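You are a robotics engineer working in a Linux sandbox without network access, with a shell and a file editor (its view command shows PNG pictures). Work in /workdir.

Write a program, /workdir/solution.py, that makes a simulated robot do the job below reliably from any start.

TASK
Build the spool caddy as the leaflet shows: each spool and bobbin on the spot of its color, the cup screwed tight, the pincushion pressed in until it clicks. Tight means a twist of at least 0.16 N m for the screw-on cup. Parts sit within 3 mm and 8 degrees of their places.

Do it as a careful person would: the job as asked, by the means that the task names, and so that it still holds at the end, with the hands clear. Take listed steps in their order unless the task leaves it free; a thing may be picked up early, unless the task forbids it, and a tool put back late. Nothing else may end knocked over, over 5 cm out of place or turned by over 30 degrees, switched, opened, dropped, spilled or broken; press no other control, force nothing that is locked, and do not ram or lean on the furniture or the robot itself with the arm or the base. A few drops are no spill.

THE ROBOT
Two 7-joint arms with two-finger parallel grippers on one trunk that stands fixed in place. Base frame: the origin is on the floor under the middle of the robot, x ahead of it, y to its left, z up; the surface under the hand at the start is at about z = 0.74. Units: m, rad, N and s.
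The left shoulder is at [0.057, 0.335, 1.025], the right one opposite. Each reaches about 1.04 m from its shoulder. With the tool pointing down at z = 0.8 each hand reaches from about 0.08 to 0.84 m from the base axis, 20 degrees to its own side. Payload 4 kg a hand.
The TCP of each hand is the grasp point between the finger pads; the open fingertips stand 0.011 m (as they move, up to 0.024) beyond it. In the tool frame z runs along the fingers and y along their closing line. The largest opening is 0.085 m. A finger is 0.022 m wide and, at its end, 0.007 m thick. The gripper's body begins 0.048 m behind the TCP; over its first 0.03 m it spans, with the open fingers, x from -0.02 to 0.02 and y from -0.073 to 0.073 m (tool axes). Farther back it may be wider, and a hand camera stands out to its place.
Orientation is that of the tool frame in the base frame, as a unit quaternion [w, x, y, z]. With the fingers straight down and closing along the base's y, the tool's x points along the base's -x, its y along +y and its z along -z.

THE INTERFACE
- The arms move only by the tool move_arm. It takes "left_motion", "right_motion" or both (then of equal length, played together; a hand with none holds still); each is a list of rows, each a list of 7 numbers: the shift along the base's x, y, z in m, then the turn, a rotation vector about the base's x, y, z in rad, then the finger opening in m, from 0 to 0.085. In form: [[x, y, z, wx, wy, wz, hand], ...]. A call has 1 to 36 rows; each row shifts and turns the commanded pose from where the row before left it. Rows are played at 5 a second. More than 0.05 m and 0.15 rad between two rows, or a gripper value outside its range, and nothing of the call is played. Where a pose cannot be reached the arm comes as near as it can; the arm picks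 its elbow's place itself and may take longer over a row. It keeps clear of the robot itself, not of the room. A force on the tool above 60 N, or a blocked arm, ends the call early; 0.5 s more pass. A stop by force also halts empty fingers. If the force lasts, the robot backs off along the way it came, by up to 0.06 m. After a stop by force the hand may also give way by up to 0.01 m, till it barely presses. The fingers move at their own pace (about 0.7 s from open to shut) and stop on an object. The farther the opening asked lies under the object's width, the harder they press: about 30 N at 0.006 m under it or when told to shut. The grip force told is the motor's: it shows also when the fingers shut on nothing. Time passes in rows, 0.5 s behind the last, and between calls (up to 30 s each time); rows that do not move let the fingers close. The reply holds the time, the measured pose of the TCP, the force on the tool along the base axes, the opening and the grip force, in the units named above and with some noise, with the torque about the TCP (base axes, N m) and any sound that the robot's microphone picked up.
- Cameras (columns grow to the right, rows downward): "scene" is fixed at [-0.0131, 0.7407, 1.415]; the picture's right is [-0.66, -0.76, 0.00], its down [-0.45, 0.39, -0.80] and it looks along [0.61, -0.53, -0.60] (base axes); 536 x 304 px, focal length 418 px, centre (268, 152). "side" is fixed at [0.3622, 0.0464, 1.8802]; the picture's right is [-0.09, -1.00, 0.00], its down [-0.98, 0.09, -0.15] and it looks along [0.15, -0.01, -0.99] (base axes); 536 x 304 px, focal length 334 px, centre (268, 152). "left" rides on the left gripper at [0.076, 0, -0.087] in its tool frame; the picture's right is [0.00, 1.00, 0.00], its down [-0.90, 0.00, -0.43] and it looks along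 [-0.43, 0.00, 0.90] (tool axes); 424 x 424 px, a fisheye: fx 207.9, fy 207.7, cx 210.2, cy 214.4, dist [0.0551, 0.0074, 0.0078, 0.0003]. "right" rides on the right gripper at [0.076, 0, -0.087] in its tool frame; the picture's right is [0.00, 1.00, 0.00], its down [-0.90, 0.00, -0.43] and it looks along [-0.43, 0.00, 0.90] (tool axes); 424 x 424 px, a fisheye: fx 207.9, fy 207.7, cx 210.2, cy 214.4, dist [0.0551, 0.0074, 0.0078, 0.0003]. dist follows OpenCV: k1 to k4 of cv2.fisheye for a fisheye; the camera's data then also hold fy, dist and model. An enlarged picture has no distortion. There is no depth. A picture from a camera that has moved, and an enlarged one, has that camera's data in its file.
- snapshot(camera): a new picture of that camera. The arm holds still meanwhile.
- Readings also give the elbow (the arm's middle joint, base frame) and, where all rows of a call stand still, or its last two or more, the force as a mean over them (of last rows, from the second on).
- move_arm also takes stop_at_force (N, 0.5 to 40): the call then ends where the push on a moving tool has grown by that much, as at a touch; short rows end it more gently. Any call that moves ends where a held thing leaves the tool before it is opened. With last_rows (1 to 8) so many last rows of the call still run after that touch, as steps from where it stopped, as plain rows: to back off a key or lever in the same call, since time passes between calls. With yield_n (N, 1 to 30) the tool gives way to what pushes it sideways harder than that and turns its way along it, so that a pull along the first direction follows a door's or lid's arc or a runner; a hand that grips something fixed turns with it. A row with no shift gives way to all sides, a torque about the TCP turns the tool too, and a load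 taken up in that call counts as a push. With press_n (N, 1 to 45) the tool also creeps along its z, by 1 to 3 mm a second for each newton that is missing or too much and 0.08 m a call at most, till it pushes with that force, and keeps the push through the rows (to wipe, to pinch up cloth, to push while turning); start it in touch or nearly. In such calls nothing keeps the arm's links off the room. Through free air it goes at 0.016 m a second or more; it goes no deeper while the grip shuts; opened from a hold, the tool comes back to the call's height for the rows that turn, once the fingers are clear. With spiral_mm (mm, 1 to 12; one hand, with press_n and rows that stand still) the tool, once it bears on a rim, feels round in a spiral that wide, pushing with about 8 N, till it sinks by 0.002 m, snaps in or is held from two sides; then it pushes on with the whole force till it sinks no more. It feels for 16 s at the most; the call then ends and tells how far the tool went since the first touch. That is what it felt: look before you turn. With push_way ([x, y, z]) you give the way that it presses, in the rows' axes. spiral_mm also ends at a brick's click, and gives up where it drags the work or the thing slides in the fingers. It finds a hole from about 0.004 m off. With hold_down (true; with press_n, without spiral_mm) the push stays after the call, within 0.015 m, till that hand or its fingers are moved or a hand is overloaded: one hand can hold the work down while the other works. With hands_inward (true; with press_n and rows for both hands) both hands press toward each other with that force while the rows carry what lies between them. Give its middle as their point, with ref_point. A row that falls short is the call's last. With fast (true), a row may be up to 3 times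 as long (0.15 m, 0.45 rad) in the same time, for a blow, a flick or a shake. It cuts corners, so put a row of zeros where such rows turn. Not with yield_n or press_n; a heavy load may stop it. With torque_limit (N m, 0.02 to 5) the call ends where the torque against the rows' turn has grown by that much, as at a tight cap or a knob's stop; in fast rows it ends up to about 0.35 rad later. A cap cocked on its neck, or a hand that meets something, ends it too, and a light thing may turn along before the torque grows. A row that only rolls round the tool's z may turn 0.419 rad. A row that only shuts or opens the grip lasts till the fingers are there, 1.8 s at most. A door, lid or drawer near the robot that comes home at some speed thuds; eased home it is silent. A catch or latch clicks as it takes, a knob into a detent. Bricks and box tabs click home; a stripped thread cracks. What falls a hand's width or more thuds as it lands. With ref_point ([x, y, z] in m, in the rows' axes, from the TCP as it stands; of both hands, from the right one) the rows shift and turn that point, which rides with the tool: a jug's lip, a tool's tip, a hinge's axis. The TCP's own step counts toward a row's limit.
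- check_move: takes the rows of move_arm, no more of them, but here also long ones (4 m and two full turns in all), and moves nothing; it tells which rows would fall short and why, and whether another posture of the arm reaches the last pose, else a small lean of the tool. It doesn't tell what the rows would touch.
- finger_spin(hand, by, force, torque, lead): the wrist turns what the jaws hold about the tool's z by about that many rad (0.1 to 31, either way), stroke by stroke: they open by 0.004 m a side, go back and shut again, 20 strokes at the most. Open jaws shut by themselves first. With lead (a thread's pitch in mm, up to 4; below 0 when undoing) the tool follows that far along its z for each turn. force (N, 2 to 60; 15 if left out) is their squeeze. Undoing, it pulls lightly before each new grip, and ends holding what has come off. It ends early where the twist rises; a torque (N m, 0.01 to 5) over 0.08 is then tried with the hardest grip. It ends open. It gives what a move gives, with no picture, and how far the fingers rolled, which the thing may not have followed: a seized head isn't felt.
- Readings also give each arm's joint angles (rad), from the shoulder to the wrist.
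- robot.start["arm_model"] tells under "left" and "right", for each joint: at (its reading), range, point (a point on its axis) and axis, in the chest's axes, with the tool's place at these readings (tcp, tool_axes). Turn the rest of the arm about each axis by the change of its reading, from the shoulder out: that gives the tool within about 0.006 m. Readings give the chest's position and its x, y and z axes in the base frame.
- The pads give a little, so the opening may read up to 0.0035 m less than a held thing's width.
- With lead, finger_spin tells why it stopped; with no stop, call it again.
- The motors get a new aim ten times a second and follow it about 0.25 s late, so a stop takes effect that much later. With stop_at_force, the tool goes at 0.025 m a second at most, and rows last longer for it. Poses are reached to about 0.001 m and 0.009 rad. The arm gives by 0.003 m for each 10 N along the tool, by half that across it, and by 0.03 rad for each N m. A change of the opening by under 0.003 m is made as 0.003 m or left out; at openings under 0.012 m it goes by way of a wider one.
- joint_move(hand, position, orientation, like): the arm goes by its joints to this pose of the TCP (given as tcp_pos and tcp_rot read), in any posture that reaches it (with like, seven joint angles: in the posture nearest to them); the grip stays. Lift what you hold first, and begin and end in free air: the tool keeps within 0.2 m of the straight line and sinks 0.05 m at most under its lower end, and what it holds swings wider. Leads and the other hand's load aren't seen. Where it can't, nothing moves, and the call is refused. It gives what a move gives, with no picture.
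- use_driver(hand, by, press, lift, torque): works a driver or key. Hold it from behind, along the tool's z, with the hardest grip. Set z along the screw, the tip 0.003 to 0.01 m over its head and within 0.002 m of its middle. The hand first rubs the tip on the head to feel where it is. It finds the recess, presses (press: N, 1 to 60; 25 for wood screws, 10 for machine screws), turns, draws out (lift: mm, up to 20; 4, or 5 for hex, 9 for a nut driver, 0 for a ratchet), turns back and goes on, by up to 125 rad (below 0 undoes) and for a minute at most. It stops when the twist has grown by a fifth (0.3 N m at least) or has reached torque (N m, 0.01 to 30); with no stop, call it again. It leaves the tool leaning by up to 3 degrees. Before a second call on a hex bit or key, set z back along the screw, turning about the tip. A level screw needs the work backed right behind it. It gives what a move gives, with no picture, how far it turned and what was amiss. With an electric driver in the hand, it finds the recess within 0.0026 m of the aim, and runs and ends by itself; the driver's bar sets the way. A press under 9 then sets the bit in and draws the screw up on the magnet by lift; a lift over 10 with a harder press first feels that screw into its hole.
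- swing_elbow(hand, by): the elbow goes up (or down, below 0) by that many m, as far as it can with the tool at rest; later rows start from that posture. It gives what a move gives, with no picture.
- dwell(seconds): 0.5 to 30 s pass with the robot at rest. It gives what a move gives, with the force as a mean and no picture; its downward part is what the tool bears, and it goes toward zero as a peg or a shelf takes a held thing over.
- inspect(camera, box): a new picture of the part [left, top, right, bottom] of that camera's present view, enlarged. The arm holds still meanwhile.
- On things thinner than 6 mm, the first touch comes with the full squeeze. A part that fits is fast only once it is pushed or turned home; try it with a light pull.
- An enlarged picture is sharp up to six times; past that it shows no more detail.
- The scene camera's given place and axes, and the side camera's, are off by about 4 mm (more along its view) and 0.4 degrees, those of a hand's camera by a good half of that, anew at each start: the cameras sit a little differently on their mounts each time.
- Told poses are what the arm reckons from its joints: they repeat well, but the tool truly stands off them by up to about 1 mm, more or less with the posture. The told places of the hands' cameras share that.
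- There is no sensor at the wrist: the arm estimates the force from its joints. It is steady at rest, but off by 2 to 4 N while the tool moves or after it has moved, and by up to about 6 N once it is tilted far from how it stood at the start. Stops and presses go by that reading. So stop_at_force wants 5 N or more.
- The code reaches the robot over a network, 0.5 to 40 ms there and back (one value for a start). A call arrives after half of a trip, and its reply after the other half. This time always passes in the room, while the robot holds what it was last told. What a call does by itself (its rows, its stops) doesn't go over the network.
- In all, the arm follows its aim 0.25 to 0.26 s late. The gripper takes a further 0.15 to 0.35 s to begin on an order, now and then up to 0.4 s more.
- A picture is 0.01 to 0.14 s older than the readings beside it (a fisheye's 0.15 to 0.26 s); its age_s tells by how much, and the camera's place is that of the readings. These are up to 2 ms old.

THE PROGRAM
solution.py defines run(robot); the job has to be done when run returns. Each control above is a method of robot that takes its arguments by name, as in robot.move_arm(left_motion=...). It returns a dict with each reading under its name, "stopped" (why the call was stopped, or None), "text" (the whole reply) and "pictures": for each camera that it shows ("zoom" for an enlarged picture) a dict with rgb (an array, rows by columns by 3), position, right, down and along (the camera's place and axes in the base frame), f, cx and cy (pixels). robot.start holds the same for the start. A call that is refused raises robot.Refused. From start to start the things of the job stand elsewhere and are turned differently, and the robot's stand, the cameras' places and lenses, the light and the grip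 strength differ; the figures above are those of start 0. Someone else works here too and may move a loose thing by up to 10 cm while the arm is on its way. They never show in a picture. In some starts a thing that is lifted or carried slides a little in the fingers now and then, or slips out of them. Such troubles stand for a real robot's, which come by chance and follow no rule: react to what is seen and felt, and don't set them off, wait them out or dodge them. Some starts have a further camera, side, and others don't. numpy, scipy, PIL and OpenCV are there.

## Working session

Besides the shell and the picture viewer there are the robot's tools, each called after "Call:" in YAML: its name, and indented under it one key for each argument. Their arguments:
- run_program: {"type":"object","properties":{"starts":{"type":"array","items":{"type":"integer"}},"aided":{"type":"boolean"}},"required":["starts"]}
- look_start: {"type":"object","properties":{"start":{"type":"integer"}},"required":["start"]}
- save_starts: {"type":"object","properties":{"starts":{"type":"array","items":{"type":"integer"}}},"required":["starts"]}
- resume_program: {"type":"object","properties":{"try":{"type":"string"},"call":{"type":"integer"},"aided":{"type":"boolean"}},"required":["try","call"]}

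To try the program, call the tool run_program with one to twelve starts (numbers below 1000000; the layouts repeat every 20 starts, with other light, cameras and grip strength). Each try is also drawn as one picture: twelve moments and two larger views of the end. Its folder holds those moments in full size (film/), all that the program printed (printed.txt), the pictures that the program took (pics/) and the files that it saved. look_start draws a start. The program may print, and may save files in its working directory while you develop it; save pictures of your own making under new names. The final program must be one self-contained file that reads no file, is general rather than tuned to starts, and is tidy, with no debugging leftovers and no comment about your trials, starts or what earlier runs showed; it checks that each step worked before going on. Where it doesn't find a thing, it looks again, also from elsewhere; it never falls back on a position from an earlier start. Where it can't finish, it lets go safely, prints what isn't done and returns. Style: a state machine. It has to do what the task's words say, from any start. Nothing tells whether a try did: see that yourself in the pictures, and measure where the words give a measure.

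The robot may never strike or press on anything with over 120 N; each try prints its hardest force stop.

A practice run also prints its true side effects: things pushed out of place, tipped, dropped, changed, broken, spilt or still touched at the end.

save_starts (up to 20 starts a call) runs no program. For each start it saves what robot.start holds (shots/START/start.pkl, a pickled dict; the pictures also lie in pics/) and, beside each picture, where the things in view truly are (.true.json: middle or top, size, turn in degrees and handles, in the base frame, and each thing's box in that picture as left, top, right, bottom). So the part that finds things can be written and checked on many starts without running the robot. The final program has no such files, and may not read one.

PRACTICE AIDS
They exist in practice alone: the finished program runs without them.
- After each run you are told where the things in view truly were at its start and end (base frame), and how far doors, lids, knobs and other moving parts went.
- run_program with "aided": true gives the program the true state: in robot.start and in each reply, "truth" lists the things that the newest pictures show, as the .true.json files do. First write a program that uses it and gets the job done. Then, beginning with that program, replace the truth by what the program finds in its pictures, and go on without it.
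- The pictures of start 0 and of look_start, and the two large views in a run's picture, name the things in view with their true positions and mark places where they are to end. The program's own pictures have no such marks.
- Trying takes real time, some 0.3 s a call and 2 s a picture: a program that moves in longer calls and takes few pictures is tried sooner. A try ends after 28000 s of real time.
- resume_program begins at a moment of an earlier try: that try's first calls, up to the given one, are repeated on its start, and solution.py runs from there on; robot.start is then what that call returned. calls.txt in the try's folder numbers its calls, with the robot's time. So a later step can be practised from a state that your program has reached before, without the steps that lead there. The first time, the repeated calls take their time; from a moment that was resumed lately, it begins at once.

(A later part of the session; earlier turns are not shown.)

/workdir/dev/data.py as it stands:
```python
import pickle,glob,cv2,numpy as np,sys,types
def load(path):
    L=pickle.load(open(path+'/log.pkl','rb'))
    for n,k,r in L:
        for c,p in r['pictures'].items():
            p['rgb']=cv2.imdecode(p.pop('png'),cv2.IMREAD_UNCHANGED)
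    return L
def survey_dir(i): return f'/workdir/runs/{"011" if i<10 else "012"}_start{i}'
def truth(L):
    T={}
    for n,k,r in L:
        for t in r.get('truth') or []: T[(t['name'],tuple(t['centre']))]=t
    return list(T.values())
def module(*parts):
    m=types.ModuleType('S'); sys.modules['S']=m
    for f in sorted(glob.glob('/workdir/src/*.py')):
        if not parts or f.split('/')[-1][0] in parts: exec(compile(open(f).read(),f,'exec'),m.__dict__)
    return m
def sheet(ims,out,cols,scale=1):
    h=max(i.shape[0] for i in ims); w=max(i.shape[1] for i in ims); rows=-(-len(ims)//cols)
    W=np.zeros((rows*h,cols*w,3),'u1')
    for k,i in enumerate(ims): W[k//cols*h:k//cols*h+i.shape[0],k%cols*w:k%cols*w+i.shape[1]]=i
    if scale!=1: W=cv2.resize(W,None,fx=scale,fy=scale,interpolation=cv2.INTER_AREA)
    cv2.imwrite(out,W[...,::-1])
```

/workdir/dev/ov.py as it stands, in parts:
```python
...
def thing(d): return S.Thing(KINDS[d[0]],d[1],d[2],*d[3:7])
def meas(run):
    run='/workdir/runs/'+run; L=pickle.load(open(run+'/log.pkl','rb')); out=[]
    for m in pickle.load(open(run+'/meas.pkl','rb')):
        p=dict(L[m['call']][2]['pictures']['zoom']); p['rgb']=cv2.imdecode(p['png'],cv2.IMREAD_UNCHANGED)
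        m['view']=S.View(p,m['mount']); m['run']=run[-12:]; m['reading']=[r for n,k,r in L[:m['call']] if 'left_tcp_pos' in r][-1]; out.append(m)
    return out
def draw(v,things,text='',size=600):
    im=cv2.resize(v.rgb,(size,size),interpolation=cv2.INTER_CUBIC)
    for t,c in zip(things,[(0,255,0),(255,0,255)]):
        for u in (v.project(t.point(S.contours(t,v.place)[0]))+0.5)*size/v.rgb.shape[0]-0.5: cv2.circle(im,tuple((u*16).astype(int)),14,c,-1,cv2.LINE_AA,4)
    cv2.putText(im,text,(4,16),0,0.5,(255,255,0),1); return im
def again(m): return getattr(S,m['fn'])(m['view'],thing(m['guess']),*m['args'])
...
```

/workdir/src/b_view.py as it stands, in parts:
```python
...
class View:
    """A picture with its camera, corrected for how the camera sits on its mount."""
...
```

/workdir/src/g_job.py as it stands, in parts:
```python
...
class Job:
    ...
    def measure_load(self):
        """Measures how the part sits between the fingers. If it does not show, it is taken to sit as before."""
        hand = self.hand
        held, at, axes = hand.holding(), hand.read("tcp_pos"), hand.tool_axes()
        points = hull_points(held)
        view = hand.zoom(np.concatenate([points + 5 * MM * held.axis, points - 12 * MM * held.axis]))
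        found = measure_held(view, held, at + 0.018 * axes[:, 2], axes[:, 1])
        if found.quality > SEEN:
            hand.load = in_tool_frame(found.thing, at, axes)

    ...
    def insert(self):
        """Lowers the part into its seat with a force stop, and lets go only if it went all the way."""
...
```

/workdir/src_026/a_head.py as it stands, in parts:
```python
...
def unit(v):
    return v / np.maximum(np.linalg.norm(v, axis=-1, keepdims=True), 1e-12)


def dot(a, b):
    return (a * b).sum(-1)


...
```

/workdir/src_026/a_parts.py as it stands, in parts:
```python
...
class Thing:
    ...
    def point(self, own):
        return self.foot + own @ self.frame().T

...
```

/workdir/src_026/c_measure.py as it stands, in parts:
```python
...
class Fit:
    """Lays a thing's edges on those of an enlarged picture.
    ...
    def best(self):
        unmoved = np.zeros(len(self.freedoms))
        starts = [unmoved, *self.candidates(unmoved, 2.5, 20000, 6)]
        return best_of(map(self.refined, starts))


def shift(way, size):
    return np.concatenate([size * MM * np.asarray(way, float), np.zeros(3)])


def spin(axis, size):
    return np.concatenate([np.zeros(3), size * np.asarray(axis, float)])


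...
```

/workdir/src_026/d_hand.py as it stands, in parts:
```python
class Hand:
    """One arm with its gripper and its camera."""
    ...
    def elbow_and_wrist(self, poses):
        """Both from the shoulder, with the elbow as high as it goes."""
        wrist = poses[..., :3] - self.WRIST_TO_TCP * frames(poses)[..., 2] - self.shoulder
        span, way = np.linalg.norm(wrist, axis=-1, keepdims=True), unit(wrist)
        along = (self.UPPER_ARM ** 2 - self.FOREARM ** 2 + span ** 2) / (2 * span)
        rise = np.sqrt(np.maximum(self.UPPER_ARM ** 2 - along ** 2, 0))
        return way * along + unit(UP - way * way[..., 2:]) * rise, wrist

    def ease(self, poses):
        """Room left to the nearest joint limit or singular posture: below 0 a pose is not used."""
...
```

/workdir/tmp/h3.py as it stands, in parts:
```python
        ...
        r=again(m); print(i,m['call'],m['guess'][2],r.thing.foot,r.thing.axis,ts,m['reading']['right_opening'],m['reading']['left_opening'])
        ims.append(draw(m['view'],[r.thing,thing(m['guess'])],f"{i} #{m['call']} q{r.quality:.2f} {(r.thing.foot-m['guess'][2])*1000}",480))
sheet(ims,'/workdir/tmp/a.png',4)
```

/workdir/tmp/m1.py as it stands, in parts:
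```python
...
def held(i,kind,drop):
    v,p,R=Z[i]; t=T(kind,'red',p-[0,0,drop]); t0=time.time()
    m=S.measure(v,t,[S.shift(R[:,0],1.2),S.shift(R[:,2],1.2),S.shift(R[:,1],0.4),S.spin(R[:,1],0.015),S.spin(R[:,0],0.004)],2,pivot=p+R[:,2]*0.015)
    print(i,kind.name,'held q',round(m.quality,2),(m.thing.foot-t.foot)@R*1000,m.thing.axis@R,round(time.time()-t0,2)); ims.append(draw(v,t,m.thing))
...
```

```bash
cd /workdir && grep -B14 -A8 "fell short" runs/029_start235/log.txt | sed 's/ Tz.*g[0-9.]* q/ q/' | cut -c1-175; echo; grep -B3 -A22 -m1 "does not show" runs/029_start234/log.txt | sed 's/ F\[.*//' | cut -c1-150
```

```text
== grip blue spool left
  #196 move_arm l n=5  t=334.0 p[0.7294, 0.2933, 0.8579] F[-0.2, 0.8, -0.5] q[2.58, -1.23, 1.92, 1.02, 0.77, 1.22, 0.96]  
  #197 move_arm l n=3 {'stop_at_force': 8} t=337.5 p[0.7296, 0.2936, 0.7879] F[-0.6, 1.3, 0.6] q[2.58, -1.33, 1.96, 1.07, 0.83, 1.11, 0.96]  
  #198 move_arm l n=1  t=338.8 p[0.7296, 0.2935, 0.7882] F[-0.8, 1.3, 1.0] q[2.58, -1.33, 1.96, 1.07, 0.83, 1.11, 0.96]  
  #199 move_arm l n=6  t=340.5 p[0.7303, 0.2937, 0.8588] F[-0.1, 3.0, 0.5] q[2.58, -1.23, 1.93, 1.02, 0.76, 1.22, 0.96]  
== aim blue spool left load z=0.8106 tilt=0.40
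  #200 move_arm l n=17  t=344.5 p[0.661, 0.0105, 0.8874] F[0.3, 1.2, 1.3] q[3.02, -1.02, 2.1, 1.28, 0.82, 0.91, 0.12]  
  #201 snapshot {'camera': 'left'}
  #202 inspect {'camera': 'left', 'box': [171, 215, 255, 299]}
    M blue spool q=0.86 d=[-0.7, 0.8, 0.9] at=[0.662, 0.0085, 0.8401] ax=[0.017, -0.025, 1.0] dyaw=-0.000
  #203 inspect {'camera': 'left', 'box': [175, 99, 245, 169]}
    M pin q=0.89 d=[0.2, -0.2, -0.0] at=[0.7192, -0.0809, 0.748] ax=[-0.006, 0.01, 1.0] dyaw=0.000
== insert blue spool left load z=0.8401 tilt=0.43
  #204 move_arm l n=5  t=346.6 p[0.6848, -0.0255, 0.8873] F[-0.5, 0.0, 1.8] q[3.06, -1.28, 1.66, 1.13, 1.28, 1.2, -0.03]  
!! insert (blue spool): the left arm fell short of its pose
== recover blue spool left load z=0.8401 tilt=0.43
  #205 move_arm l n=2  t=347.5 p[0.6848, -0.0256, 0.8877] F[-0.5, 0.0, 1.8] q[3.06, -1.28, 1.66, 1.13, 1.28, 1.2, -0.03]  
  #206 move_arm l n=6  t=348.2 p[0.6856, -0.0246, 0.8987] F[-2.3, 1.8, -0.1] q[3.06, -1.27, 1.66, 1.11, 1.27, 1.22, -0.02]  
  #207 joint_move l n=0 {'position': [0.4197, 0.45, 1.0801], 'orientation': [-0.001, 0.992, -0.002, 0.125], 'like': [-0.393, -0.002, 0.012, 1.782, -0.108, 1.131, 0.443]} t=357
== choose blue spool left load z=1.0331 tilt=0.43
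== aim blue spool left load z=1.0331 tilt=0.43
  #208 move_arm l n=21  t=362.5 p[0.6691, -0.0007, 0.8868] F[-0.9, 2.1, -0.7] q[0.32, 0.82, -0.14, 1.23, -0.21, 0.75, 0.74]  
  #209 snapshot {'camera': 'left'}

  #90 move_arm l n=9  t=163.8 p[0.6051, 0.0088, 0.8903]
  #91 inspect {'camera': 'left', 'box': [174, 93, 244, 163]}
    M pin q=0.22 d=[-0.0, 0.3, -0.7] at=[0.634, -0.0948, 0.7473] ax=[-0.041, 0.104, 0.994] dyaw=0.000
!! check (pin): the pin does not show where it was expected
== recover pin left
  #92 move_arm l n=2  t=164.8 p[0.6052, 0.0088, 0.8904]
== choose pin left
== seek pin left
  #93 move_arm l n=21  t=169.6 p[0.4199, 0.4501, 1.08]
  #94 move_arm r n=17  t=173.5 p[0.6165, -0.106, 0.8529]
  #95 inspect {'camera': 'right', 'box': [152, 144, 256, 248]}
  #96 move_arm r n=17  t=177.8 p[0.6227, -0.0782, 0.9608]
  #97 snapshot {'camera': 'right'}
  #98 move_arm r n=14  t=181.1 p[0.6175, -0.105, 0.9598]
  #99 snapshot {'camera': 'right'}
  #100 move_arm r n=12  t=184.1 p[0.6372, -0.1153, 0.9596]
  #101 snapshot {'camera': 'right'}
    S pin 0.86 [0.616, -0.163, 1.571, 1.676]
  #102 move_arm r n=18  t=188.5 p[0.5959, -0.1657, 0.8313]
  #103 inspect {'camera': 'right', 'box': [150, 140, 262, 252]}
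    M pin q=0.74 d=[0.6, -1.2, -0.1] at=[0.6204, -0.196, 0.7429] ax=[-0.111, 0.994, 0.0] dyaw=0.007
    M pin q=0.75 d=[-0.0, 0.0, -0.1] at=[0.6203, -0.196, 0.7428] ax=[-0.112, 0.994, 0.0] dyaw=0.000
   FOUND pin [0.617, -0.164, 0.743] [-0.11, 0.99, 0.0] False
== choose pin right
   plan pin right [0.619, -0.188, 0.766, 1.683, 0.7] lean 1.57  
== approach pin right
```

```bash
cd /workdir && grep -E "#(486|489|490|491|492) " runs/029_start237/log.txt | sed 's/.* t=/t=/' | cut -c1-200; cat > dev/flips.py <<'E'
import sys,re,glob,numpy as np
for run in sum([sorted(glob.glob('/workdir/runs/'+a+'*')) for a in sys.argv[1:]],[]):
    prev={}; st=''; out=[]; jm=0
    for l in open(run+'/log.txt'):
        if l.startswith('=='): st=l.split()[1]
        m=re.match(r'  #(\d+) (\w+) (\w) n=(\d+).* p(\[[^]]*\]) F.* q(\[[^]]*\])',l)
        if not m: continue
        jm+=m[2]=='joint_move'
        h=m[3]; q=eval(m[6]); p=np.round(eval(m[5]),2).tolist()
        if h in prev and ((q[1]<-0.25 and prev[h][1][1]>=-0.25) or (abs(q[0])>2.3 and abs(prev[h][1][0])<=2.3)): out.append(f"#{m[1]} {st} {h} {prev[h][0]} q{prev[h][1][:3]} -> {p} q{q[:3]}")
        prev[h]=(p,q)
    if out: print(run[-12:],'joint moves',jm); print('   '+'\n   '.join(out))
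E
python3 dev/flips.py 028 029 027 026
```

```text
t=931.8 p[0.4338, 0.0306, 0.9913] F[-1.0, -0.1, -0.3] Tz-0.11 op0.0525 g26.8 q[3.06, -0.92, 1.58, 1.5, 0.92, 1.6, -0.69]  
t=939.5 p[0.4419, 0.2569, 1.1858] F[1.0, -0.1, 0.2] Tz-0.07 op0.0179 g1.8 q[2.25, -0.46, 1.45, 1.32, 0.49, 1.74, -0.18] stopped (left hand): the held thing left the tool; the commanded pose is now the
t=942.2 p[0.4228, 0.0294, 1.0197] F[0.4, 0.0, 0.9] Tz0.09 op0.0 g18.3 q[3.06, -0.86, 1.57, 1.47, 0.87, 1.62, -0.7]  
t=943.1 p[0.4229, 0.0296, 1.0202] F[0.5, -0.1, 0.8] Tz0.08 op0.0 g18.0 q[3.06, -0.86, 1.57, 1.47, 0.87, 1.62, -0.7]  
t=944.6 p[0.4229, 0.0296, 1.0201] F[0.4, -0.1, 0.8] Tz0.09 op0.0624 g0.1 q[3.06, -0.86, 1.57, 1.47, 0.87, 1.62, -0.7]  
029_start235 joint moves 1
   #173 choose l [0.57, -0.19, 0.88] q[1.42, 1.12, 0.94] -> [0.42, 0.45, 1.08] q[1.22, -0.26, 1.35]
   #193 approach l [0.42, 0.45, 1.08] q[1.22, -0.26, 1.35] -> [0.7, 0.39, 0.86] q[2.4, -1.24, 1.88]
029_start237 joint moves 2
   #258 seek l [0.58, -0.18, 0.86] q[1.53, 1.36, 0.92] -> [0.42, 0.45, 1.08] q[1.34, -0.42, 1.29]
   #479 approach l [0.42, 0.45, 1.08] q[1.09, -0.17, 1.34] -> [0.67, 0.49, 0.84] q[2.48, -1.09, 2.2]
   #490 aim l [0.44, 0.26, 1.19] q[2.25, -0.46, 1.45] -> [0.42, 0.03, 1.02] q[3.06, -0.86, 1.57]
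026_start109 joint moves 1
   #30 approach l [0.42, 0.45, 1.08] q[1.44, 0.08, 1.99] -> [0.67, 0.15, 0.89] q[3.05, -1.09, 2.11]
```

```bash
cd /workdir && python3 - <<'E'
import sys; sys.path.insert(0,'dev')
import data,numpy as np
S=data.module()
h=S.Hand.__new__(S.Hand); h.side=1; h.shoulder=np.array([0.06,0.33,1.0246])
for p in [(0.42,0.45,1.08,0,.25),(0.46,0.45,1.08,0,.12),(0.48,0.45,1.08,0,.12),(0.5,0.45,1.08,0,.2),(0.48,0.47,1.08,0,.1),(0.52,0.1,1.08,0,.3),(0.38,0.2,1.05,1.2,0),(0.58,0.5,1.05,0.9,0.1)]:
    e,w=h.elbow_and_wrist(np.array(p)); print(p,'lean %.2f'%np.arcsin(e[:2]@S.unit(w[:2])/0.4208),'ease %.2f'%h.ease(np.array(p)))
E
awk '/^== aim pin/{c++} c>=1' runs/029_start234/log.txt | sed -n '1,400p' | awk '/#(6[0-9]|7[0-9]|8[0-9]|9[01]) /{f=1} f; /#91 /{exit}' | sed 's/ Tz.*g[0-9.]* q\[[^]]*\]//; s/{.stop_at_force.: 8}/SF/' | grep -v "snapshot\|inspect" | cut -c1-135 | tail -48
```

```text
(0.42, 0.45, 1.08, 0, 0.25) lean 0.00 ease 0.77
(0.46, 0.45, 1.08, 0, 0.12) lean 0.17 ease 0.61
(0.48, 0.45, 1.08, 0, 0.12) lean 0.22 ease 0.60
(0.5, 0.45, 1.08, 0, 0.2) lean 0.21 ease 0.69
(0.48, 0.47, 1.08, 0, 0.1) lean 0.25 ease 0.57
(0.52, 0.1, 1.08, 0, 0.3) lean 0.30 ease 0.74
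(0.38, 0.2, 1.05, 1.2, 0) lean 0.10 ease 0.60
(0.58, 0.5, 1.05, 0.9, 0.1) lean 0.52 ease 0.51
  #60 move_arm l n=2 SF t=116.9 p[0.6335, 0.0359, 0.8365] F[0.5, 0.9, -0.7]  
  #61 move_arm l n=8 SF t=119.0 p[0.6339, 0.0357, 0.8184] F[-1.1, 4.1, 3.0]  
    R pin dz=[0.5, -0.2, -0.8]
  #62 move_arm l n=1  t=120.1 p[0.6332, 0.036, 0.8159] F[-1.6, 2.4, -0.2]  
  #63 move_arm l n=6  t=121.8 p[0.6329, 0.0365, 0.8865] F[0.8, 2.1, 0.5]  
== check pin left
  #64 move_arm l n=3  t=122.9 p[0.634, 0.0357, 0.8881] F[0.1, 0.2, -0.8]  
    M pin q=0.88 d=[-0.3, -0.3, -0.8] at=[0.6336, 0.0358, 0.7472] ax=[0.011, 0.002, 1.0] dyaw=-0.000
== choose pin left
   plan pin left [0.608, 0.213, 0.818, -1.864, 0.25] lean 0.00  
== approach pin left
  #66 move_arm l n=28  t=129.7 p[0.6424, 0.3281, 0.8885] F[0.2, 1.8, -1.5]  
    M pin q=0.90 d=[-2.1, -1.6, -0.0] at=[0.6049, 0.2094, 0.746] ax=[0.004, 0.007, 1.0] dyaw=-0.000
== grip pin left
  #69 move_arm l n=6  t=131.5 p[0.6059, 0.2113, 0.888] F[0.7, 2.9, -1.7]  
  #70 move_arm l n=3 SF t=135.0 p[0.6058, 0.2116, 0.8184] F[-1.7, -0.3, -0.9]  
  #71 move_arm l n=1  t=136.1 p[0.6058, 0.2116, 0.8184] F[-1.7, -0.5, -0.7]  
  #72 move_arm l n=6  t=137.8 p[0.6059, 0.212, 0.8888] F[0.3, 2.9, -1.4]  
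== aim pin left load z=0.8164 tilt=0.25
  #73 move_arm l n=18  t=142.0 p[0.5868, 0.0183, 0.8905] F[-0.2, 3.7, -1.2]  
    M pin q=0.54 d=[-2.6, 7.5, -7.2] at=[0.5852, 0.0238, 0.8109] ax=[0.028, -0.074, 0.997] dyaw=0.000
    M hole q=1.00 d=[0.6, -0.1, -0.0] at=[0.6341, -0.0952, 0.762] ax=[0.0, 0.0, 1.0] dyaw=0.000
== insert pin left load z=0.8109 tilt=0.33
  #77 move_arm l n=10  t=144.9 p[0.6332, -0.0946, 0.863] F[-1.5, 0.8, -1.0]  
  #78 move_arm l n=2 SF t=146.3 p[0.6334, -0.0949, 0.8452] F[-0.5, 0.8, 0.4]  
  #79 move_arm l n=8 SF t=148.5 p[0.6342, -0.0961, 0.8341] F[-1.6, 1.5, 0.3] stopped in row 8 (left hand): the force on the tool change
  #80 move_arm l n=6  t=150.2 p[0.6344, -0.0967, 0.9048] F[-1.8, 0.1, -0.2]  
== aim pin left load z=0.8250 tilt=0.33
  #81 move_arm l n=8  t=152.4 p[0.6012, 0.0211, 0.8976] F[-0.5, 0.3, -0.4]  
    M pin q=0.68 d=[0.3, 0.4, -0.3] at=[0.6024, 0.0212, 0.8175] ax=[-0.002, -0.005, 1.0] dyaw=0.000
    M hole q=1.00 d=[-0.1, 0.2, 0.0] at=[0.6341, -0.0951, 0.762] ax=[0.0, 0.0, 1.0] dyaw=0.000
== insert pin left load z=0.8175 tilt=0.33
  #85 move_arm l n=9  t=154.9 p[0.6328, -0.0947, 0.8633] F[-0.7, 0.8, -1.6]  
  #86 move_arm l n=2 SF t=156.3 p[0.633, -0.0948, 0.8458] F[-3.0, 0.4, 0.4]  
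  #87 move_arm l n=8 SF t=158.6 p[0.6341, -0.0967, 0.8339] F[-0.6, 1.0, 0.2] stopped in row 8 (left hand): the force on the tool change
    R pin dz=[1.4, -1.9, 5.8]
  #88 move_arm l n=1  t=159.8 p[0.634, -0.0967, 0.8339] F[-0.4, 1.1, -0.8]  
  #89 move_arm l n=6  t=161.5 p[0.6341, -0.0966, 0.9038] F[-0.6, 1.0, 0.3]  
== check pin left
  #90 move_arm l n=9  t=163.8 p[0.6051, 0.0088, 0.8903] F[-0.1, 1.2, -2.2]  
```

```bash
cd /workdir && cat dev/ov.py | head -40; cat dev/t_replay.py; grep -n "M pin" runs/029_start234/log.txt | awk -F'q=' '{print substr($2,1,30)}' | tr '\n' ';' | cut -c1-2500
```

```text
# overlays of logged measurements: ov.py kinds runs... 
import sys,pickle; sys.path.insert(0,'/workdir/dev')
from data import *
S=module(); np.set_printoptions(precision=2,suppress=True,linewidth=200)
KINDS={k.name:k for k in vars(S).values() if isinstance(k,S.Kind)}
def thing(d): return S.Thing(KINDS[d[0]],d[1],d[2],*d[3:7])
def meas(run):
    run='/workdir/runs/'+run; L=pickle.load(open(run+'/log.pkl','rb')); out=[]
    for m in pickle.load(open(run+'/meas.pkl','rb')):
        p=dict(L[m['call']][2]['pictures']['zoom']); p['rgb']=cv2.imdecode(p['png'],cv2.IMREAD_UNCHANGED)
        m['view']=S.View(p,m['mount']); m['run']=run[-12:]; m['reading']=[r for n,k,r in L[:m['call']] if 'left_tcp_pos' in r][-1]; out.append(m)
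    return out
def draw(v,things,text='',size=600):
    im=cv2.resize(v.rgb,(size,size),interpolation=cv2.INTER_CUBIC)
    for t,c in zip(things,[(0,255,0),(255,0,255)]):
        for u in (v.project(t.point(S.contours(t,v.place)[0]))+0.5)*size/v.rgb.shape[0]-0.5: cv2.circle(im,tuple((u*16).astype(int)),14,c,-1,cv2.LINE_AA,4)
    cv2.putText(im,text,(4,16),0,0.5,(255,255,0),1); return im
def again(m): return getattr(S,m['fn'])(m['view'],thing(m['guess']),*m['args'])
if __name__=='__main__':
    ims=[]
    for run in sys.argv[3:]:
        ms=[m for m in meas(run) if m['guess'][0] in sys.argv[1].split(',')][:int(sys.argv[2])]
        for m in ms:
            r=again(m); ims.append(draw(m['view'],[r.thing],f"{m['run']} #{m['call']} {m['state']} q{r.quality:.2f} {(r.thing.foot-m['guess'][2])*1000}",480))
    sheet(ims,'/workdir/tmp/a.png',4)
# replays the seeks of runs: t_replay.py run...
import sys,time,os; sys.path.insert(0,'/workdir/dev')
from ov import *
def seeks(run):
    L=pickle.load(open(f'/workdir/runs/{run}/log.pkl','rb')); D=pickle.load(open(f'/workdir/runs/{run}/maps.pkl','rb')); M=D['maps']
    def view(c):
        p=dict(next(iter(L[c][2]['pictures'].values()))); p['rgb']=cv2.imdecode(p['png'],cv2.IMREAD_UNCHANGED); return S.View(p,D['mounts'][L[c][1]['camera']])
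    for (c0,name,things),(c1,_,after) in zip(M,M[1:]):
        if name!='seek': continue
        sc=S.Scene()
        for t,d in zip(sc.things,things):
            if d: t.colour,t.foot,t.yaw,t.axis,t.sunk,t.spooled,t.fitted,t.held,t.lost=d[1:]
        t=[t for t in sc.things if t.lost][-1]; t.fitted=False
        calls=[c for c in range(c0+1,c1+1) if L[c][0] in ('snapshot','inspect')]; wide=[c for c in calls if L[c][0]=='snapshot'][:3]
        if len(wide)<3 or t.kind in (S.RACK,S.BASE): continue
        z=[c for c in calls if L[c][0]=='inspect' and c>wide[-1]][:1]
        yield sc,t,[S.Painted(view(c),D['tints'][L[c][1]['camera']]) for c in wide],z and view(z[0]),z
if __name__=='__main__':
  ims=[]
  for run in sys.argv[2:]:
    for sc,t,P,z,c in seeks(run):
        if os.environ.get("K",t.kind.name)!=t.kind.name: continue
        for p in P: sc.cover_all_but(t,p)
        t0=time.time(); score,g=S.search(t,P,sc.floor,t.kind.rests[:2] if t.kind.bulk else (0,),t.foot[:2,None]+[-0.25,0.25]); t1=time.time()
        if not z: print(run,t,'%.2f'%score,g,'no zoom'); continue
        fits=[]
        for s in S.ways_to_lie(t,g,sc.floor):
            try: fits.append(S.measure_standing(z,s,5,0.4,0.1))
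            except S.Trouble: pass
        if not fits: print(run,t,'%.2f'%score,g,'out'); continue
        fits.sort(key=lambda m:-m.quality); like=lambda m:S.likeness(t,P,m.thing.as_guess(),sc.floor)[0]
        b=S.best_of([fits[0],S.measure_standing(z,fits[0].thing,3,0.4)]); other=[m for m in fits if abs(m.thing.axis@b.thing.axis)<0.9]
        print(run[-8:],c,t,'lead %.2f'%score,g[2:],'q%.2f like %.2f lean %.2f'%(b.quality,like(b),b.thing.lean),'| other',' '.join('%.2f/%.2f'%(m.quality,like(m)) for m in other[:3]),'%.0f+%.0fs'%(t1-t0,time.time()-t1),flush=True)
        ims.append(draw(z,[b.thing],f"{run[-8:]} {c} q{b.quality:.2f}",300))
  sheet(ims,f'/workdir/tmp/s{sys.argv[1]}.png',6)
0.82 d=[-1.8, -0.5, -0.1] at=[;0.75 d=[-0.2, -0.0, -0.5] at=[;0.90 d=[0.0, 0.2, -1.0] at=[0.;0.81 d=[-1.9, -0.5, -0.1] at=[;0.72 d=[-0.3, 0.6, -0.6] at=[0;0.88 d=[-0.3, -0.3, -0.8] at=[;0.90 d=[-2.1, -1.6, -0.0] at=[;0.54 d=[-2.6, 7.5, -7.2] at=[0;0.68 d=[0.3, 0.4, -0.3] at=[0.;0.22 d=[-0.0, 0.3, -0.7] at=[0;0.74 d=[0.6, -1.2, -0.1] at=[0;0.75 d=[-0.0, 0.0, -0.1] at=[0;0.78 d=[0.0, -0.3, -0.2] at=[0;0.77 d=[0.4, 4.1, -1.5] at=[0.;0.66 d=[0.0, -0.4, 0.6] at=[0.;0.65 d=[-0.7, -0.4, -0.1] at=[;0.69 d=[-0.2, 1.4, -1.8] at=[0;0.64 d=[-0.6, 4.1, -2.0] at=[0;0.22 d=[0.3, 0.0, 0.3] at=[0.6;0.84 d=[0.2, 1.4, -0.2] at=[0.;0.82 d=[-0.1, -0.1, -0.2] at=[;0.94 d=[-0.2, 0.1, -0.1] at=[0;0.60 d=[-0.0, 0.4, 0.8] at=[0.;0.89 d=[0.4, 0.2, -0.2] at=[0.;0.90 d=[-2.0, -1.5, -0.1] at=[;0.59 d=[-1.0, 4.2, -1.2] at=[0;0.59 d=[-0.9, 3.1, -3.3] at=[0;0.64 d=[-0.8, -0.3, -1.3] at=[;0.67 d=[1.3, 0.5, -1.5] at=[0.;0.88 d=[0.3, -0.1, -0.6] at=[0;0.80 d=[-2.6, -0.0, -0.0] at=[;0.57 d=[-1.3, 0.5, -5.6] at=[0;0.93 d=[-0.1, -0.3, -1.0] at=[;0.91 d=[0.2, -0.9, -0.1] at=[0;0.91 d=[0.6, -0.2, 0.0] at=[0.;0.86 d=[0.4, -0.1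, -0.0] at=[0;0.90 d=[0.4, -0.2, 0.0] at=[0.;0.90 d=[-0.3, -0.1, -0.1] at=[;0.97 d=[-1.5, -1.0, -0.0] at=[;0.87 d=[0.1, 0.0, -0.3] at=[0.;0.85 d=[-0.1, 0.1, 0.3] at=[0.;0.80 d=[0.3, -0.5, 0.1] at=[0.;
```

```bash
cd /workdir && cat > dev/t_held.py <<'E'
import sys; sys.path.insert(0,'/workdir/dev')
from ov import *
ims=[]
for run in sys.argv[1:]:
    for m in meas(run):
        if m['fn']=='measure_held' and m['guess'][0]=='pin':
            r=again(m); im=draw(m['view'],[thing(m['guess']),r.thing],f"#{m['call']} q{r.quality:.2f} {(r.thing.foot-m['guess'][2])*1000}",640)
            raw=cv2.resize(m['view'].rgb,(640,640),interpolation=cv2.INTER_CUBIC)
            t=np.hstack([raw[60:600,230:410],im[60:600,230:410]]); cv2.putText(t,f"#{m['call']} q{r.quality:.2f}",(4,16),0,0.5,(255,255,0),1); ims.append(t)
sheet(ims[:8],'/workdir/tmp/a.png',4)
E
python3 dev/t_held.py 029_start234
```

```text
(no output)
```

View /workdir/tmp/a.png

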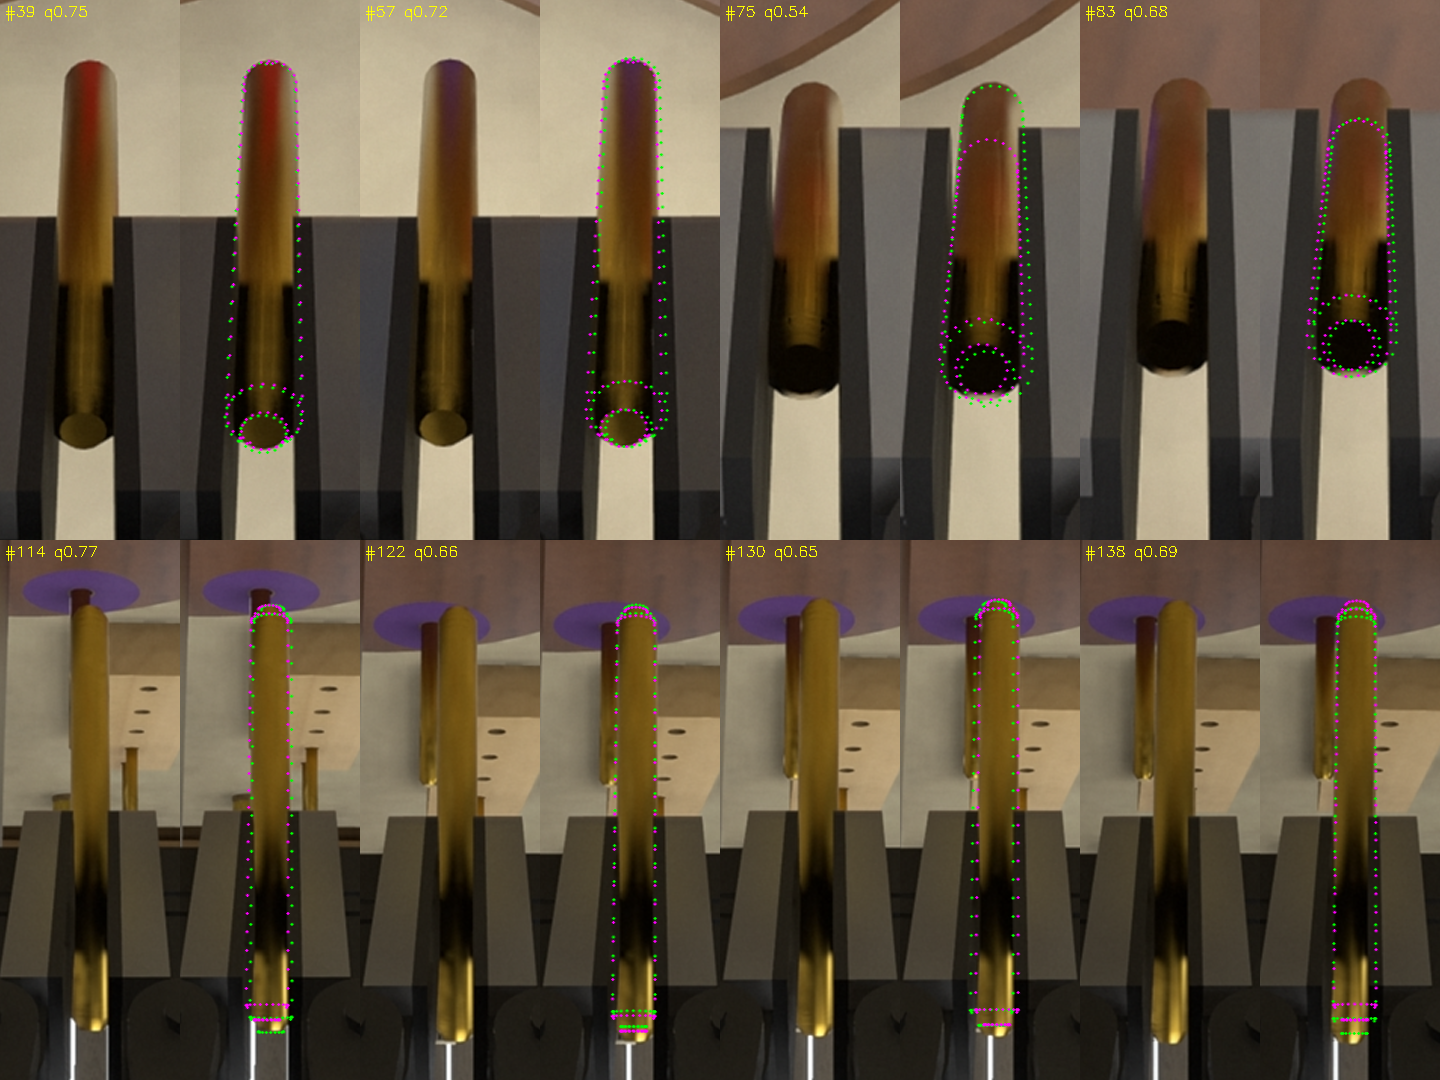

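```bash
cd /workdir && cat > dev/t_heldset.py <<'E'
import sys; sys.path.insert(0,'/workdir/dev')
from ov import *
out=[]
for run in sum([sorted(glob.glob('/workdir/runs/'+a+'*')) for a in sys.argv[1:]],[]):
    name=run.split('/')[-1]
    try: L=pickle.load(open(run+'/log.pkl','rb')); ms=pickle.load(open(run+'/meas.pkl','rb'))
    except Exception as e: print(name,e); continue
    for m in ms:
        if m['fn']!='measure_held': continue
        g=thing(m['guess']); c=g.point(g.kind.height/2000*S.UP); T=[]
        for k in (m['call'],m['call']-1,m['call']+1):
            T+=[t for t in L[k][2].get('truth') or [] if np.linalg.norm(np.array(t['centre'])-c)<0.02]
        m['truth']=T[0] if T else None; m['pic']=L[m['call']][2]['pictures']['zoom']; m['run']=name; out.append(m)
pickle.dump(out,open('/workdir/tmp/held.pkl','wb'))
import collections; print(collections.Counter((m['guess'][0],m['truth'] is not None) for m in out)); print([m['truth'] for m in out if m['truth']][0])
E
python3 dev/t_heldset.py 021 022 026 028 029
```

```text
Counter({('pin', True): 185, ('spool', True): 170, ('bobbin', True): 142, ('deck', False): 29, ('column', False): 27, ('pincushion', False): 21, ('cup', False): 18, ('pincushion', True): 15, ('cup', True): 11, ('column', True): 6, ('deck', True): 3})
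{'name': 'spool pin', 'centre': [0.64, -0.004, 0.85], 'size': [0.006, 0.006, 0.064], 'yaw': -85.0, 'tilt': 179, 'foot_top_z': [0.818, 0.882]}
```

```bash
cd /workdir && cat > dev/t_heldeval.py <<'E'
import sys; sys.path.insert(0,'/workdir/dev')
from ov import *
H=pickle.load(open('/workdir/tmp/held.pkl','rb'))
def load(kind):
    out=[]
    for m in H:
        if m['guess'][0]==kind and m['truth']:
            p=dict(m['pic']); p['rgb']=cv2.imdecode(p['png'],cv2.IMREAD_UNCHANGED); m['view']=S.View(p,m['mount']); out.append(m)
    return out
def err(m,t):
    e=(t.point(t.kind.height/2000*S.UP)-m['truth']['centre'])*1000; tl=m['truth'].get('tilt',0); tl=min(tl,180-tl)
    return e@t.axis,np.linalg.norm(e-e@t.axis*t.axis),abs(np.degrees(min(t.lean,np.pi-t.lean))-tl)
def report(name,ms,f):
    R=[f(m) for m in ms]; E=np.array([err(m,t) for m,t in zip(ms,R)]); bad=(abs(E[:,0])>3)|(E[:,1]>2)|(E[:,2]>2.5)
    print(name,'rms',np.sqrt((E**2).mean(0)),'bad',bad.sum(),[(m['run'][-3:],m['call'],e.round(1).tolist()) for m,e,b in zip(ms,E,bad) if b][:14],flush=True); return R
if __name__=='__main__':
    for kind in sys.argv[1:]:
        ms=load(kind); report(kind+' guess',ms,lambda m:thing(m['guess'])); report(kind+' now',ms,lambda m:again(m).thing)
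E
time python3 dev/t_heldeval.py pin spool bobbin
```

```text
pin guess rms [1.32 2.38 4.4 ] bad 25 [('101', 169, [0.6, 3.4, 4.4]), ('105', 128, [-0.5, 1.0, 3.7]), ('105', 136, [-0.2, 1.7, 3.9]), ('105', 152, [3.4, 4.9, 5.4]), ('104', 167, [0.1, 0.4, 3.7]), ('110', 94, [0.1, 1.3, 3.8]), ('110', 177, [-0.8, 2.4, 1.8]), ('109', 84, [1.0, 2.8, 0.8]), ('111', 79, [-0.5, 2.2, 0.7]), ('111', 87, [-1.9, 2.0, 2.5]), ('111', 95, [-2.4, 3.7, 3.3]), ('111', 103, [-1.9, 3.3, 4.9]), ('111', 111, [-2.3, 3.4, 6.6]), ('113', 113, [-8.9, 14.3, 27.8])]
pin now rms [1.87 2.35 4.09] bad 34 [('105', 128, [-0.6, 1.3, 3.4]), ('105', 136, [1.0, 1.7, 2.9]), ('105', 144, [3.4, 4.9, 1.6]), ('105', 152, [3.1, 5.6, 4.5]), ('107', 127, [-0.6, 2.2, 3.0]), ('110', 136, [-1.9, 2.1, 0.4]), ('110', 169, [-0.3, 2.2, 0.0]), ('113', 112, [-4.7, 0.4, 0.8]), ('109', 84, [0.0, 3.0, 0.4]), ('109', 264, [-0.8, 2.5, 1.9]), ('111', 79, [-1.2, 2.3, 0.8]), ('111', 87, [-2.2, 2.6, 2.8]), ('111', 95, [-2.1, 3.6, 2.9]), ('111', 103, [-2.1, 2.8, 4.4])]
spool guess rms [0.44 0.83 0.32] bad 2 [('113', 396, [-0.5, 2.0, 1.7]), ('109', 321, [0.5, 2.4, 0.4])]
spool now rms [0.55 0.9  0.69] bad 3 [('105', 362, [-0.2, 2.1, 0.5]), ('108', 273, [0.3, 1.2, 3.6]), ('109', 321, [-0.5, 2.3, 0.5])]
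bobbin guess rms [0.39 0.89 0.29] bad 1 [('109', 641, [0.0, 2.0, 0.2])]
bobbin now rms [0.91 0.9  0.82] bad 5 [('105', 560, [-0.8, 2.1, 0.3]), ('109', 641, [-1.0, 2.0, 0.4]), ('111', 612, [-3.2, 1.0, 3.8]), ('231', 258, [-1.4, 0.7, 3.0]), ('232', 360, [-2.7, 0.4, 4.1])]
real	1m11.215s
user	1m55.698s
sys	0m6.619s
```

```bash
cd /workdir && cat > tmp/e1.py <<'E'
import sys; sys.path.insert(0,'/workdir/dev')
from t_heldeval import *
ms=load('pin'); prev=None; rows=[]
for m in ms:
    first=not(prev and prev['run']==m['run'] and m['call']-prev['call']<=9); prev=m
    g=thing(m['guess']); f=thing(m['found']); sight=S.unit(g.middle-m['view'].place)
    rows.append((m['run'][-3:],m['call'],first,round(float(np.degrees(np.arccos(abs(sight@g.axis))))),round(m['quality'],2),np.round(err(m,g),1).tolist(),np.round(err(m,f),1).tolist()))
F=[r for r in rows if r[2]]
print(len(F),'first; view angles',np.percentile([r[3] for r in F],[0,10,50,80,90,100]))
for r in rows:
    e=np.abs(np.array(r[5:7])); 
    if (e.max(0)>[2.5,2.0,2.5]).any(): print(*r)
E
python3 tmp/e1.py
```

```text
164 first; view angles [11.  19.  31.  32.  46.7 88. ]
101 169 True 24 0.56 [0.6, 3.4, 4.4] [1.1, 0.8, 0.1]
105 128 False 23 0.6 [-0.5, 1.0, 3.7] [-0.6, 1.3, 3.4]
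105 136 False 24 0.56 [-0.2, 1.7, 3.9] [1.0, 1.7, 2.9]
105 144 False 23 0.59 [0.4, 1.6, 2.4] [3.4, 4.9, 1.6]
105 152 False 26 0.43 [3.4, 4.9, 5.4] [3.1, 5.6, 4.5]
104 167 True 18 0.55 [0.1, 0.4, 3.7] [-1.1, 0.7, 0.4]
107 127 True 87 0.65 [-0.3, 0.1, 0.3] [-0.6, 2.2, 3.0]
110 94 True 26 0.71 [0.1, 1.3, 3.8] [0.5, 1.0, 0.2]
110 136 True 26 0.65 [-0.7, 1.9, 0.8] [-1.9, 2.1, 0.4]
110 169 True 20 0.55 [-0.1, 0.1, 1.8] [-0.3, 2.2, 0.0]
110 177 False 19 0.56 [-0.8, 2.4, 1.8] [-1.9, 1.1, 0.3]
113 112 True 88 0.74 [0.1, 0.5, 0.9] [-4.7, 0.4, 0.8]
109 84 True 37 0.6 [1.0, 2.8, 0.8] [0.0, 3.0, 0.4]
109 264 True 21 0.64 [-0.7, 0.9, 0.2] [-0.8, 2.5, 1.9]
111 79 True 87 0.68 [-0.5, 2.2, 0.7] [-1.2, 2.3, 0.8]
111 87 False 86 0.72 [-1.9, 2.0, 2.5] [-2.2, 2.6, 2.8]
111 95 False 86 0.72 [-2.4, 3.7, 3.3] [-2.1, 3.6, 2.9]
111 103 False 86 0.78 [-1.9, 3.3, 4.9] [-2.1, 2.8, 4.4]
111 111 False 87 0.75 [-2.3, 3.4, 6.6] [-3.7, 4.8, 5.4]
113 113 True 71 0.6 [-8.9, 14.3, 27.8] [-0.6, 13.6, 26.3]
113 121 False 75 0.66 [-0.9, 13.7, 26.9] [-2.6, 13.5, 26.5]
113 129 False 75 0.57 [-3.2, 13.6, 25.8] [-0.6, 10.5, 22.1]
113 137 False 80 0.58 [-0.4, 10.3, 21.6] [0.6, 10.0, 21.6]
113 145 False 80 0.66 [0.4, 10.0, 21.8] [0.2, 8.4, 19.7]
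230 94 True 12 0.73 [-0.5, 1.0, 0.3] [-3.0, 1.1, 0.1]
230 113 True 12 0.61 [-0.5, 0.3, 0.2] [-3.0, 0.2, 0.2]
232 94 True 11 0.57 [-0.1, 0.4, 0.0] [-2.9, 1.3, 0.1]
232 113 True 13 0.63 [-0.3, 0.3, 0.0] [-3.0, 0.0, 0.3]
234 75 True 19 0.54 [0.1, 0.5, 0.2] [-7.6, 5.2, 4.5]
234 83 False 15 0.68 [-8.2, 4.8, 2.8] [-8.5, 5.0, 2.7]
234 114 True 81 0.77 [-0.7, 1.5, 0.9] [-2.3, 1.6, 2.8]
234 122 False 76 0.66 [-2.6, 1.8, 4.7] [-2.0, 1.6, 4.4]
234 130 False 77 0.65 [-1.3, 1.9, 5.8] [-1.4, 1.6, 5.4]
234 138 False 78 0.69 [-2.0, 2.8, 8.7] [-3.9, 3.4, 8.0]
234 146 False 76 0.64 [-3.8, 3.4, 10.7] [-6.3, 4.8, 6.9]
234 195 True 19 0.59 [-0.1, 0.1, 0.2] [-1.5, 2.4, 3.5]
234 203 False 16 0.59 [-1.7, 1.8, 0.1] [-5.1, 3.3, 2.4]
234 211 False 14 0.64 [-5.2, 2.7, 1.7] [-6.6, 2.9, 0.9]
234 219 False 13 0.67 [-7.0, 2.7, 0.9] [-8.4, 2.4, 0.4]
234 237 True 19 0.57 [0.5, 0.7, 0.1] [-5.0, 2.3, 0.6]
```

```bash
cd /workdir && cat > tmp/e2.py <<'E'
import sys; sys.path.insert(0,'/workdir/dev')
from t_heldeval import *
def firsts(kind):
    ms=load(kind); prev=None; out=[]
    for m in ms:
        if not(prev and prev['run']==m['run'] and m['call']-prev['call']<=9): out.append(m)
        prev=m
    return out
def fit(m,along,across,spin_,side=0.7):
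    view,t=m['view'],thing(m['guess']); pads,closing=m['args']; pivot=t.foot+t.axis*S.dot(pads-t.foot,t.axis)
    return S.Fit(view,t,[S.shift(t.axis,along),S.shift(np.cross(closing,t.axis),across),S.shift(closing,side),S.spin(S.UP if t.kind is S.DECK else closing,spin_)],pivot).best()
if __name__=='__main__':
  R={}
  for kind in sys.argv[1:]:
    ms=firsts(kind); E=np.array([err(m,thing(m['guess'])) for m in ms]); print(kind,len(ms),'guess along',np.percentile(E[:,0],[0,2,50,98,100]),'tilt',np.sort(E[:,2])[-6:])
    for m in ms:
        R[kind,m['run'][-3:],m['call']]={'guess':(0,err(m,thing(m['guess'])))}|{v:(lambda r:(r.quality,err(m,r.thing)))(fit(m,*v)) for v in [(4,1,.035),(1.5,1,.035),(1,0.5,.035),(10,2.5,.0875),(4,1.5,.09)]}
  pickle.dump(R,open(f'/workdir/tmp/e2_{sys.argv[1]}.pkl','wb'))
E
(python3 tmp/e2.py pin & python3 tmp/e2.py spool bobbin cup pincushion column; wait); python3 - <<'E'
import pickle,numpy as np
np.set_printoptions(precision=2,suppress=True)
R=pickle.load(open('/workdir/tmp/e2_pin.pkl','rb'))|pickle.load(open('/workdir/tmp/e2_spool.pkl','rb'))
for kind in ('pin','spool','bobbin'):
    rs={k:v for k,v in R.items() if k[0]==kind and k[1:]!=('113',113)}
    for v in next(iter(rs.values())):
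        E=np.array([r[v][1] for r in rs.values()]); bad=(abs(E[:,0])>3)|(E[:,1]>2)|(E[:,2]>2.5)
        print(kind,v,np.sqrt((E**2).mean(0)),'q %.2f'%np.mean([r[v][0] for r in rs.values()]),bad.sum(),[k[1:] for k,b in zip(rs,bad) if b][:10] if kind=='pin' else '')
E
```

```text
pin 164 guess along [-8.87 -0.94 -0.1   0.61  1.2 ] tilt [ 0.96  1.8   3.66  3.79  4.42 27.83]
spool 163 guess along [-1.35 -0.8  -0.    0.99  1.51] tilt [0.64 0.64 0.72 0.77 0.83 0.96]
bobbin 142 guess along [-1.45 -0.89 -0.05  0.57  1.05] tilt [0.46 0.46 0.48 0.5  0.63 1.69]
cup 11 guess along [-0.46 -0.46 -0.05  0.94  0.95] tilt [0.19 0.21 0.24 0.35 0.37 0.78]
pincushion 11 guess along [-0.4  -0.36 -0.    2.7   2.88] tilt [0.28 0.31 0.37 0.53 0.86 1.86]
column 6 guess along [-1.2  -1.12 -0.15  0.56  0.61] tilt [0.16 0.18 0.22 0.23 0.3  0.86]
pin guess [0.41 0.85 0.65] q 0.00 5 [('101', 169), ('104', 167), ('110', 94), ('109', 84), ('111', 79)]
pin (4, 1, 0.035) [1.21 0.93 0.66] q 0.69 12 [('107', 127), ('110', 136), ('110', 169), ('113', 112), ('109', 84), ('109', 264), ('111', 79), ('230', 113), ('232', 113), ('234', 114)]
pin (1.5, 1, 0.035) [0.79 0.9  0.66] q 0.69 5 [('109', 84), ('111', 79), ('227', 111), ('234', 114), ('234', 237)]
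pin (1, 0.5, 0.035) [0.71 0.93 0.81] q 0.69 10 [('110', 94), ('110', 136), ('110', 169), ('109', 84), ('111', 79), ('111', 142), ('221', 57), ('230', 75), ('232', 113), ('234', 75)]
pin (10, 2.5, 0.0875) [3.6  1.45 1.58] q 0.70 34 [('102', 62), ('102', 153), ('105', 81), ('105', 120), ('104', 167), ('107', 127), ('107', 145), ('110', 59), ('110', 136), ('110', 169)]
pin (4, 1.5, 0.09) [1.32 1.16 1.6 ] q 0.69 16 [('105', 120), ('107', 127), ('110', 59), ('110', 169), ('109', 84), ('111', 79), ('111', 183), ('222', 111), ('230', 75), ('230', 94)]
spool guess [0.44 0.82 0.26] q 0.00 1 
spool (4, 1, 0.035) [0.56 0.89 0.69] q 0.85 3 
spool (1.5, 1, 0.035) [0.55 0.89 0.67] q 0.85 3 
spool (1, 0.5, 0.035) [0.53 0.88 0.65] q 0.85 3 
spool (10, 2.5, 0.0875) [0.57 0.91 0.74] q 0.85 6 
spool (4, 1.5, 0.09) [0.56 0.89 0.75] q 0.85 7 
bobbin guess [0.39 0.89 0.29] q 0.00 1 
bobbin (4, 1, 0.035) [0.91 0.9  0.82] q 0.83 5 
bobbin (1.5, 1, 0.035) [0.8  0.89 0.77] q 0.82 5 
bobbin (1, 0.5, 0.035) [0.71 0.9  0.61] q 0.82 3 
bobbin (10, 2.5, 0.0875) [1.21 0.9  1.29] q 0.83 7 
bobbin (4, 1.5, 0.09) [1.03 0.88 1.43] q 0.83 8 
```

```bash
cd /workdir && python3 - <<'E'
import pickle,numpy as np
np.set_printoptions(precision=2,suppress=True)
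R=pickle.load(open('/workdir/tmp/e2_pin.pkl','rb'))|pickle.load(open('/workdir/tmp/e2_spool.pkl','rb'))
n,f=(1.5,1,.035),(10,2.5,.0875)
D=sorted((round(r[f][0]-r[n][0],2),k,round(r[n][0],2),np.round(r[n][1],1).tolist(),np.round(r[f][1],1).tolist()) for k,r in R.items())
for d in D[-7:]: print(*d)
print([ (k[1:],round(r[n][0],2),np.round(r[n][1],1).tolist()) for k,r in R.items() if r[n][0]<0.56])
E
grep -h "^    R " runs/02[89]*/log.txt | sed 's/.*R \([a-z]* \)\?\([a-z]*\) dz=\[.*, \(.*\)\]/\2 \3/' | python3 -c "
import sys,collections,numpy as np
d=collections.defaultdict(list)
for l in sys.stdin: k,v=l.split(); d[k].append(float(v))
for k,v in d.items(): v=sorted(v); print(k,len(v),v[:2],np.median(v),v[-5:])"
```

```text
0.07 ('pin', '101', 169) 0.6 [0.9, 0.8, 0.1] [-1.2, 1.0, 0.3]
0.07 ('pin', '113', 113) 0.56 [-9.5, 14.6, 27.7] [0.7, 6.4, 16.6]
0.07 ('pin', '235', 110) 0.61 [-0.4, 0.7, 0.3] [-7.1, 1.9, 0.8]
0.08 ('bobbin', '233', 297) 0.76 [-0.3, 0.7, 0.2] [-1.9, 0.6, 1.5]
0.09 ('pin', '110', 169) 0.58 [0.5, 1.2, 1.6] [-20.6, 0.7, 9.0]
0.11 ('pin', '232', 113) 0.56 [-1.4, 0.4, 0.1] [-5.2, 0.5, 0.6]
0.15 ('pin', '104', 167) 0.47 [0.0, 0.5, 1.9] [-4.4, 0.9, 0.3]
[(('102', 62), np.float64(0.55), [-1.3, 0.4, 0.5]), (('104', 167), np.float64(0.47), [0.0, 0.5, 1.9]), (('225', 111), np.float64(0.55), [-0.1, 1.7, 1.7]), (('232', 94), np.float64(0.55), [-0.4, 1.5, 0.1]), (('234', 75), np.float64(0.54), [-0.1, 1.5, 2.2])]
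pin 102 [-3.3, -3.2] -0.95 [-0.0, 0.1, 0.2, 5.8, 6.0]
spool 100 [-1.0, -1.0] -0.2 [0.5, 0.5, 0.7, 0.8, 1.1]
column 20 [-1.0, -0.8] -0.15000000000000002 [0.1, 0.3, 0.3, 0.3, 0.5]
deck 20 [-1.0, -0.8] -0.35 [-0.1, -0.0, -0.0, 0.1, 1.2]
bobbin 100 [-2.3, -2.2] -0.8500000000000001 [-0.2, -0.2, -0.1, -0.0, 0.1]
cup 20 [7.3, 7.3] 7.75 [8.2, 8.4, 8.4, 8.7, 9.3]
pincushion 20 [0.6, 1.1] 2.1 [2.6, 2.6, 2.7, 2.8, 3.6]
```

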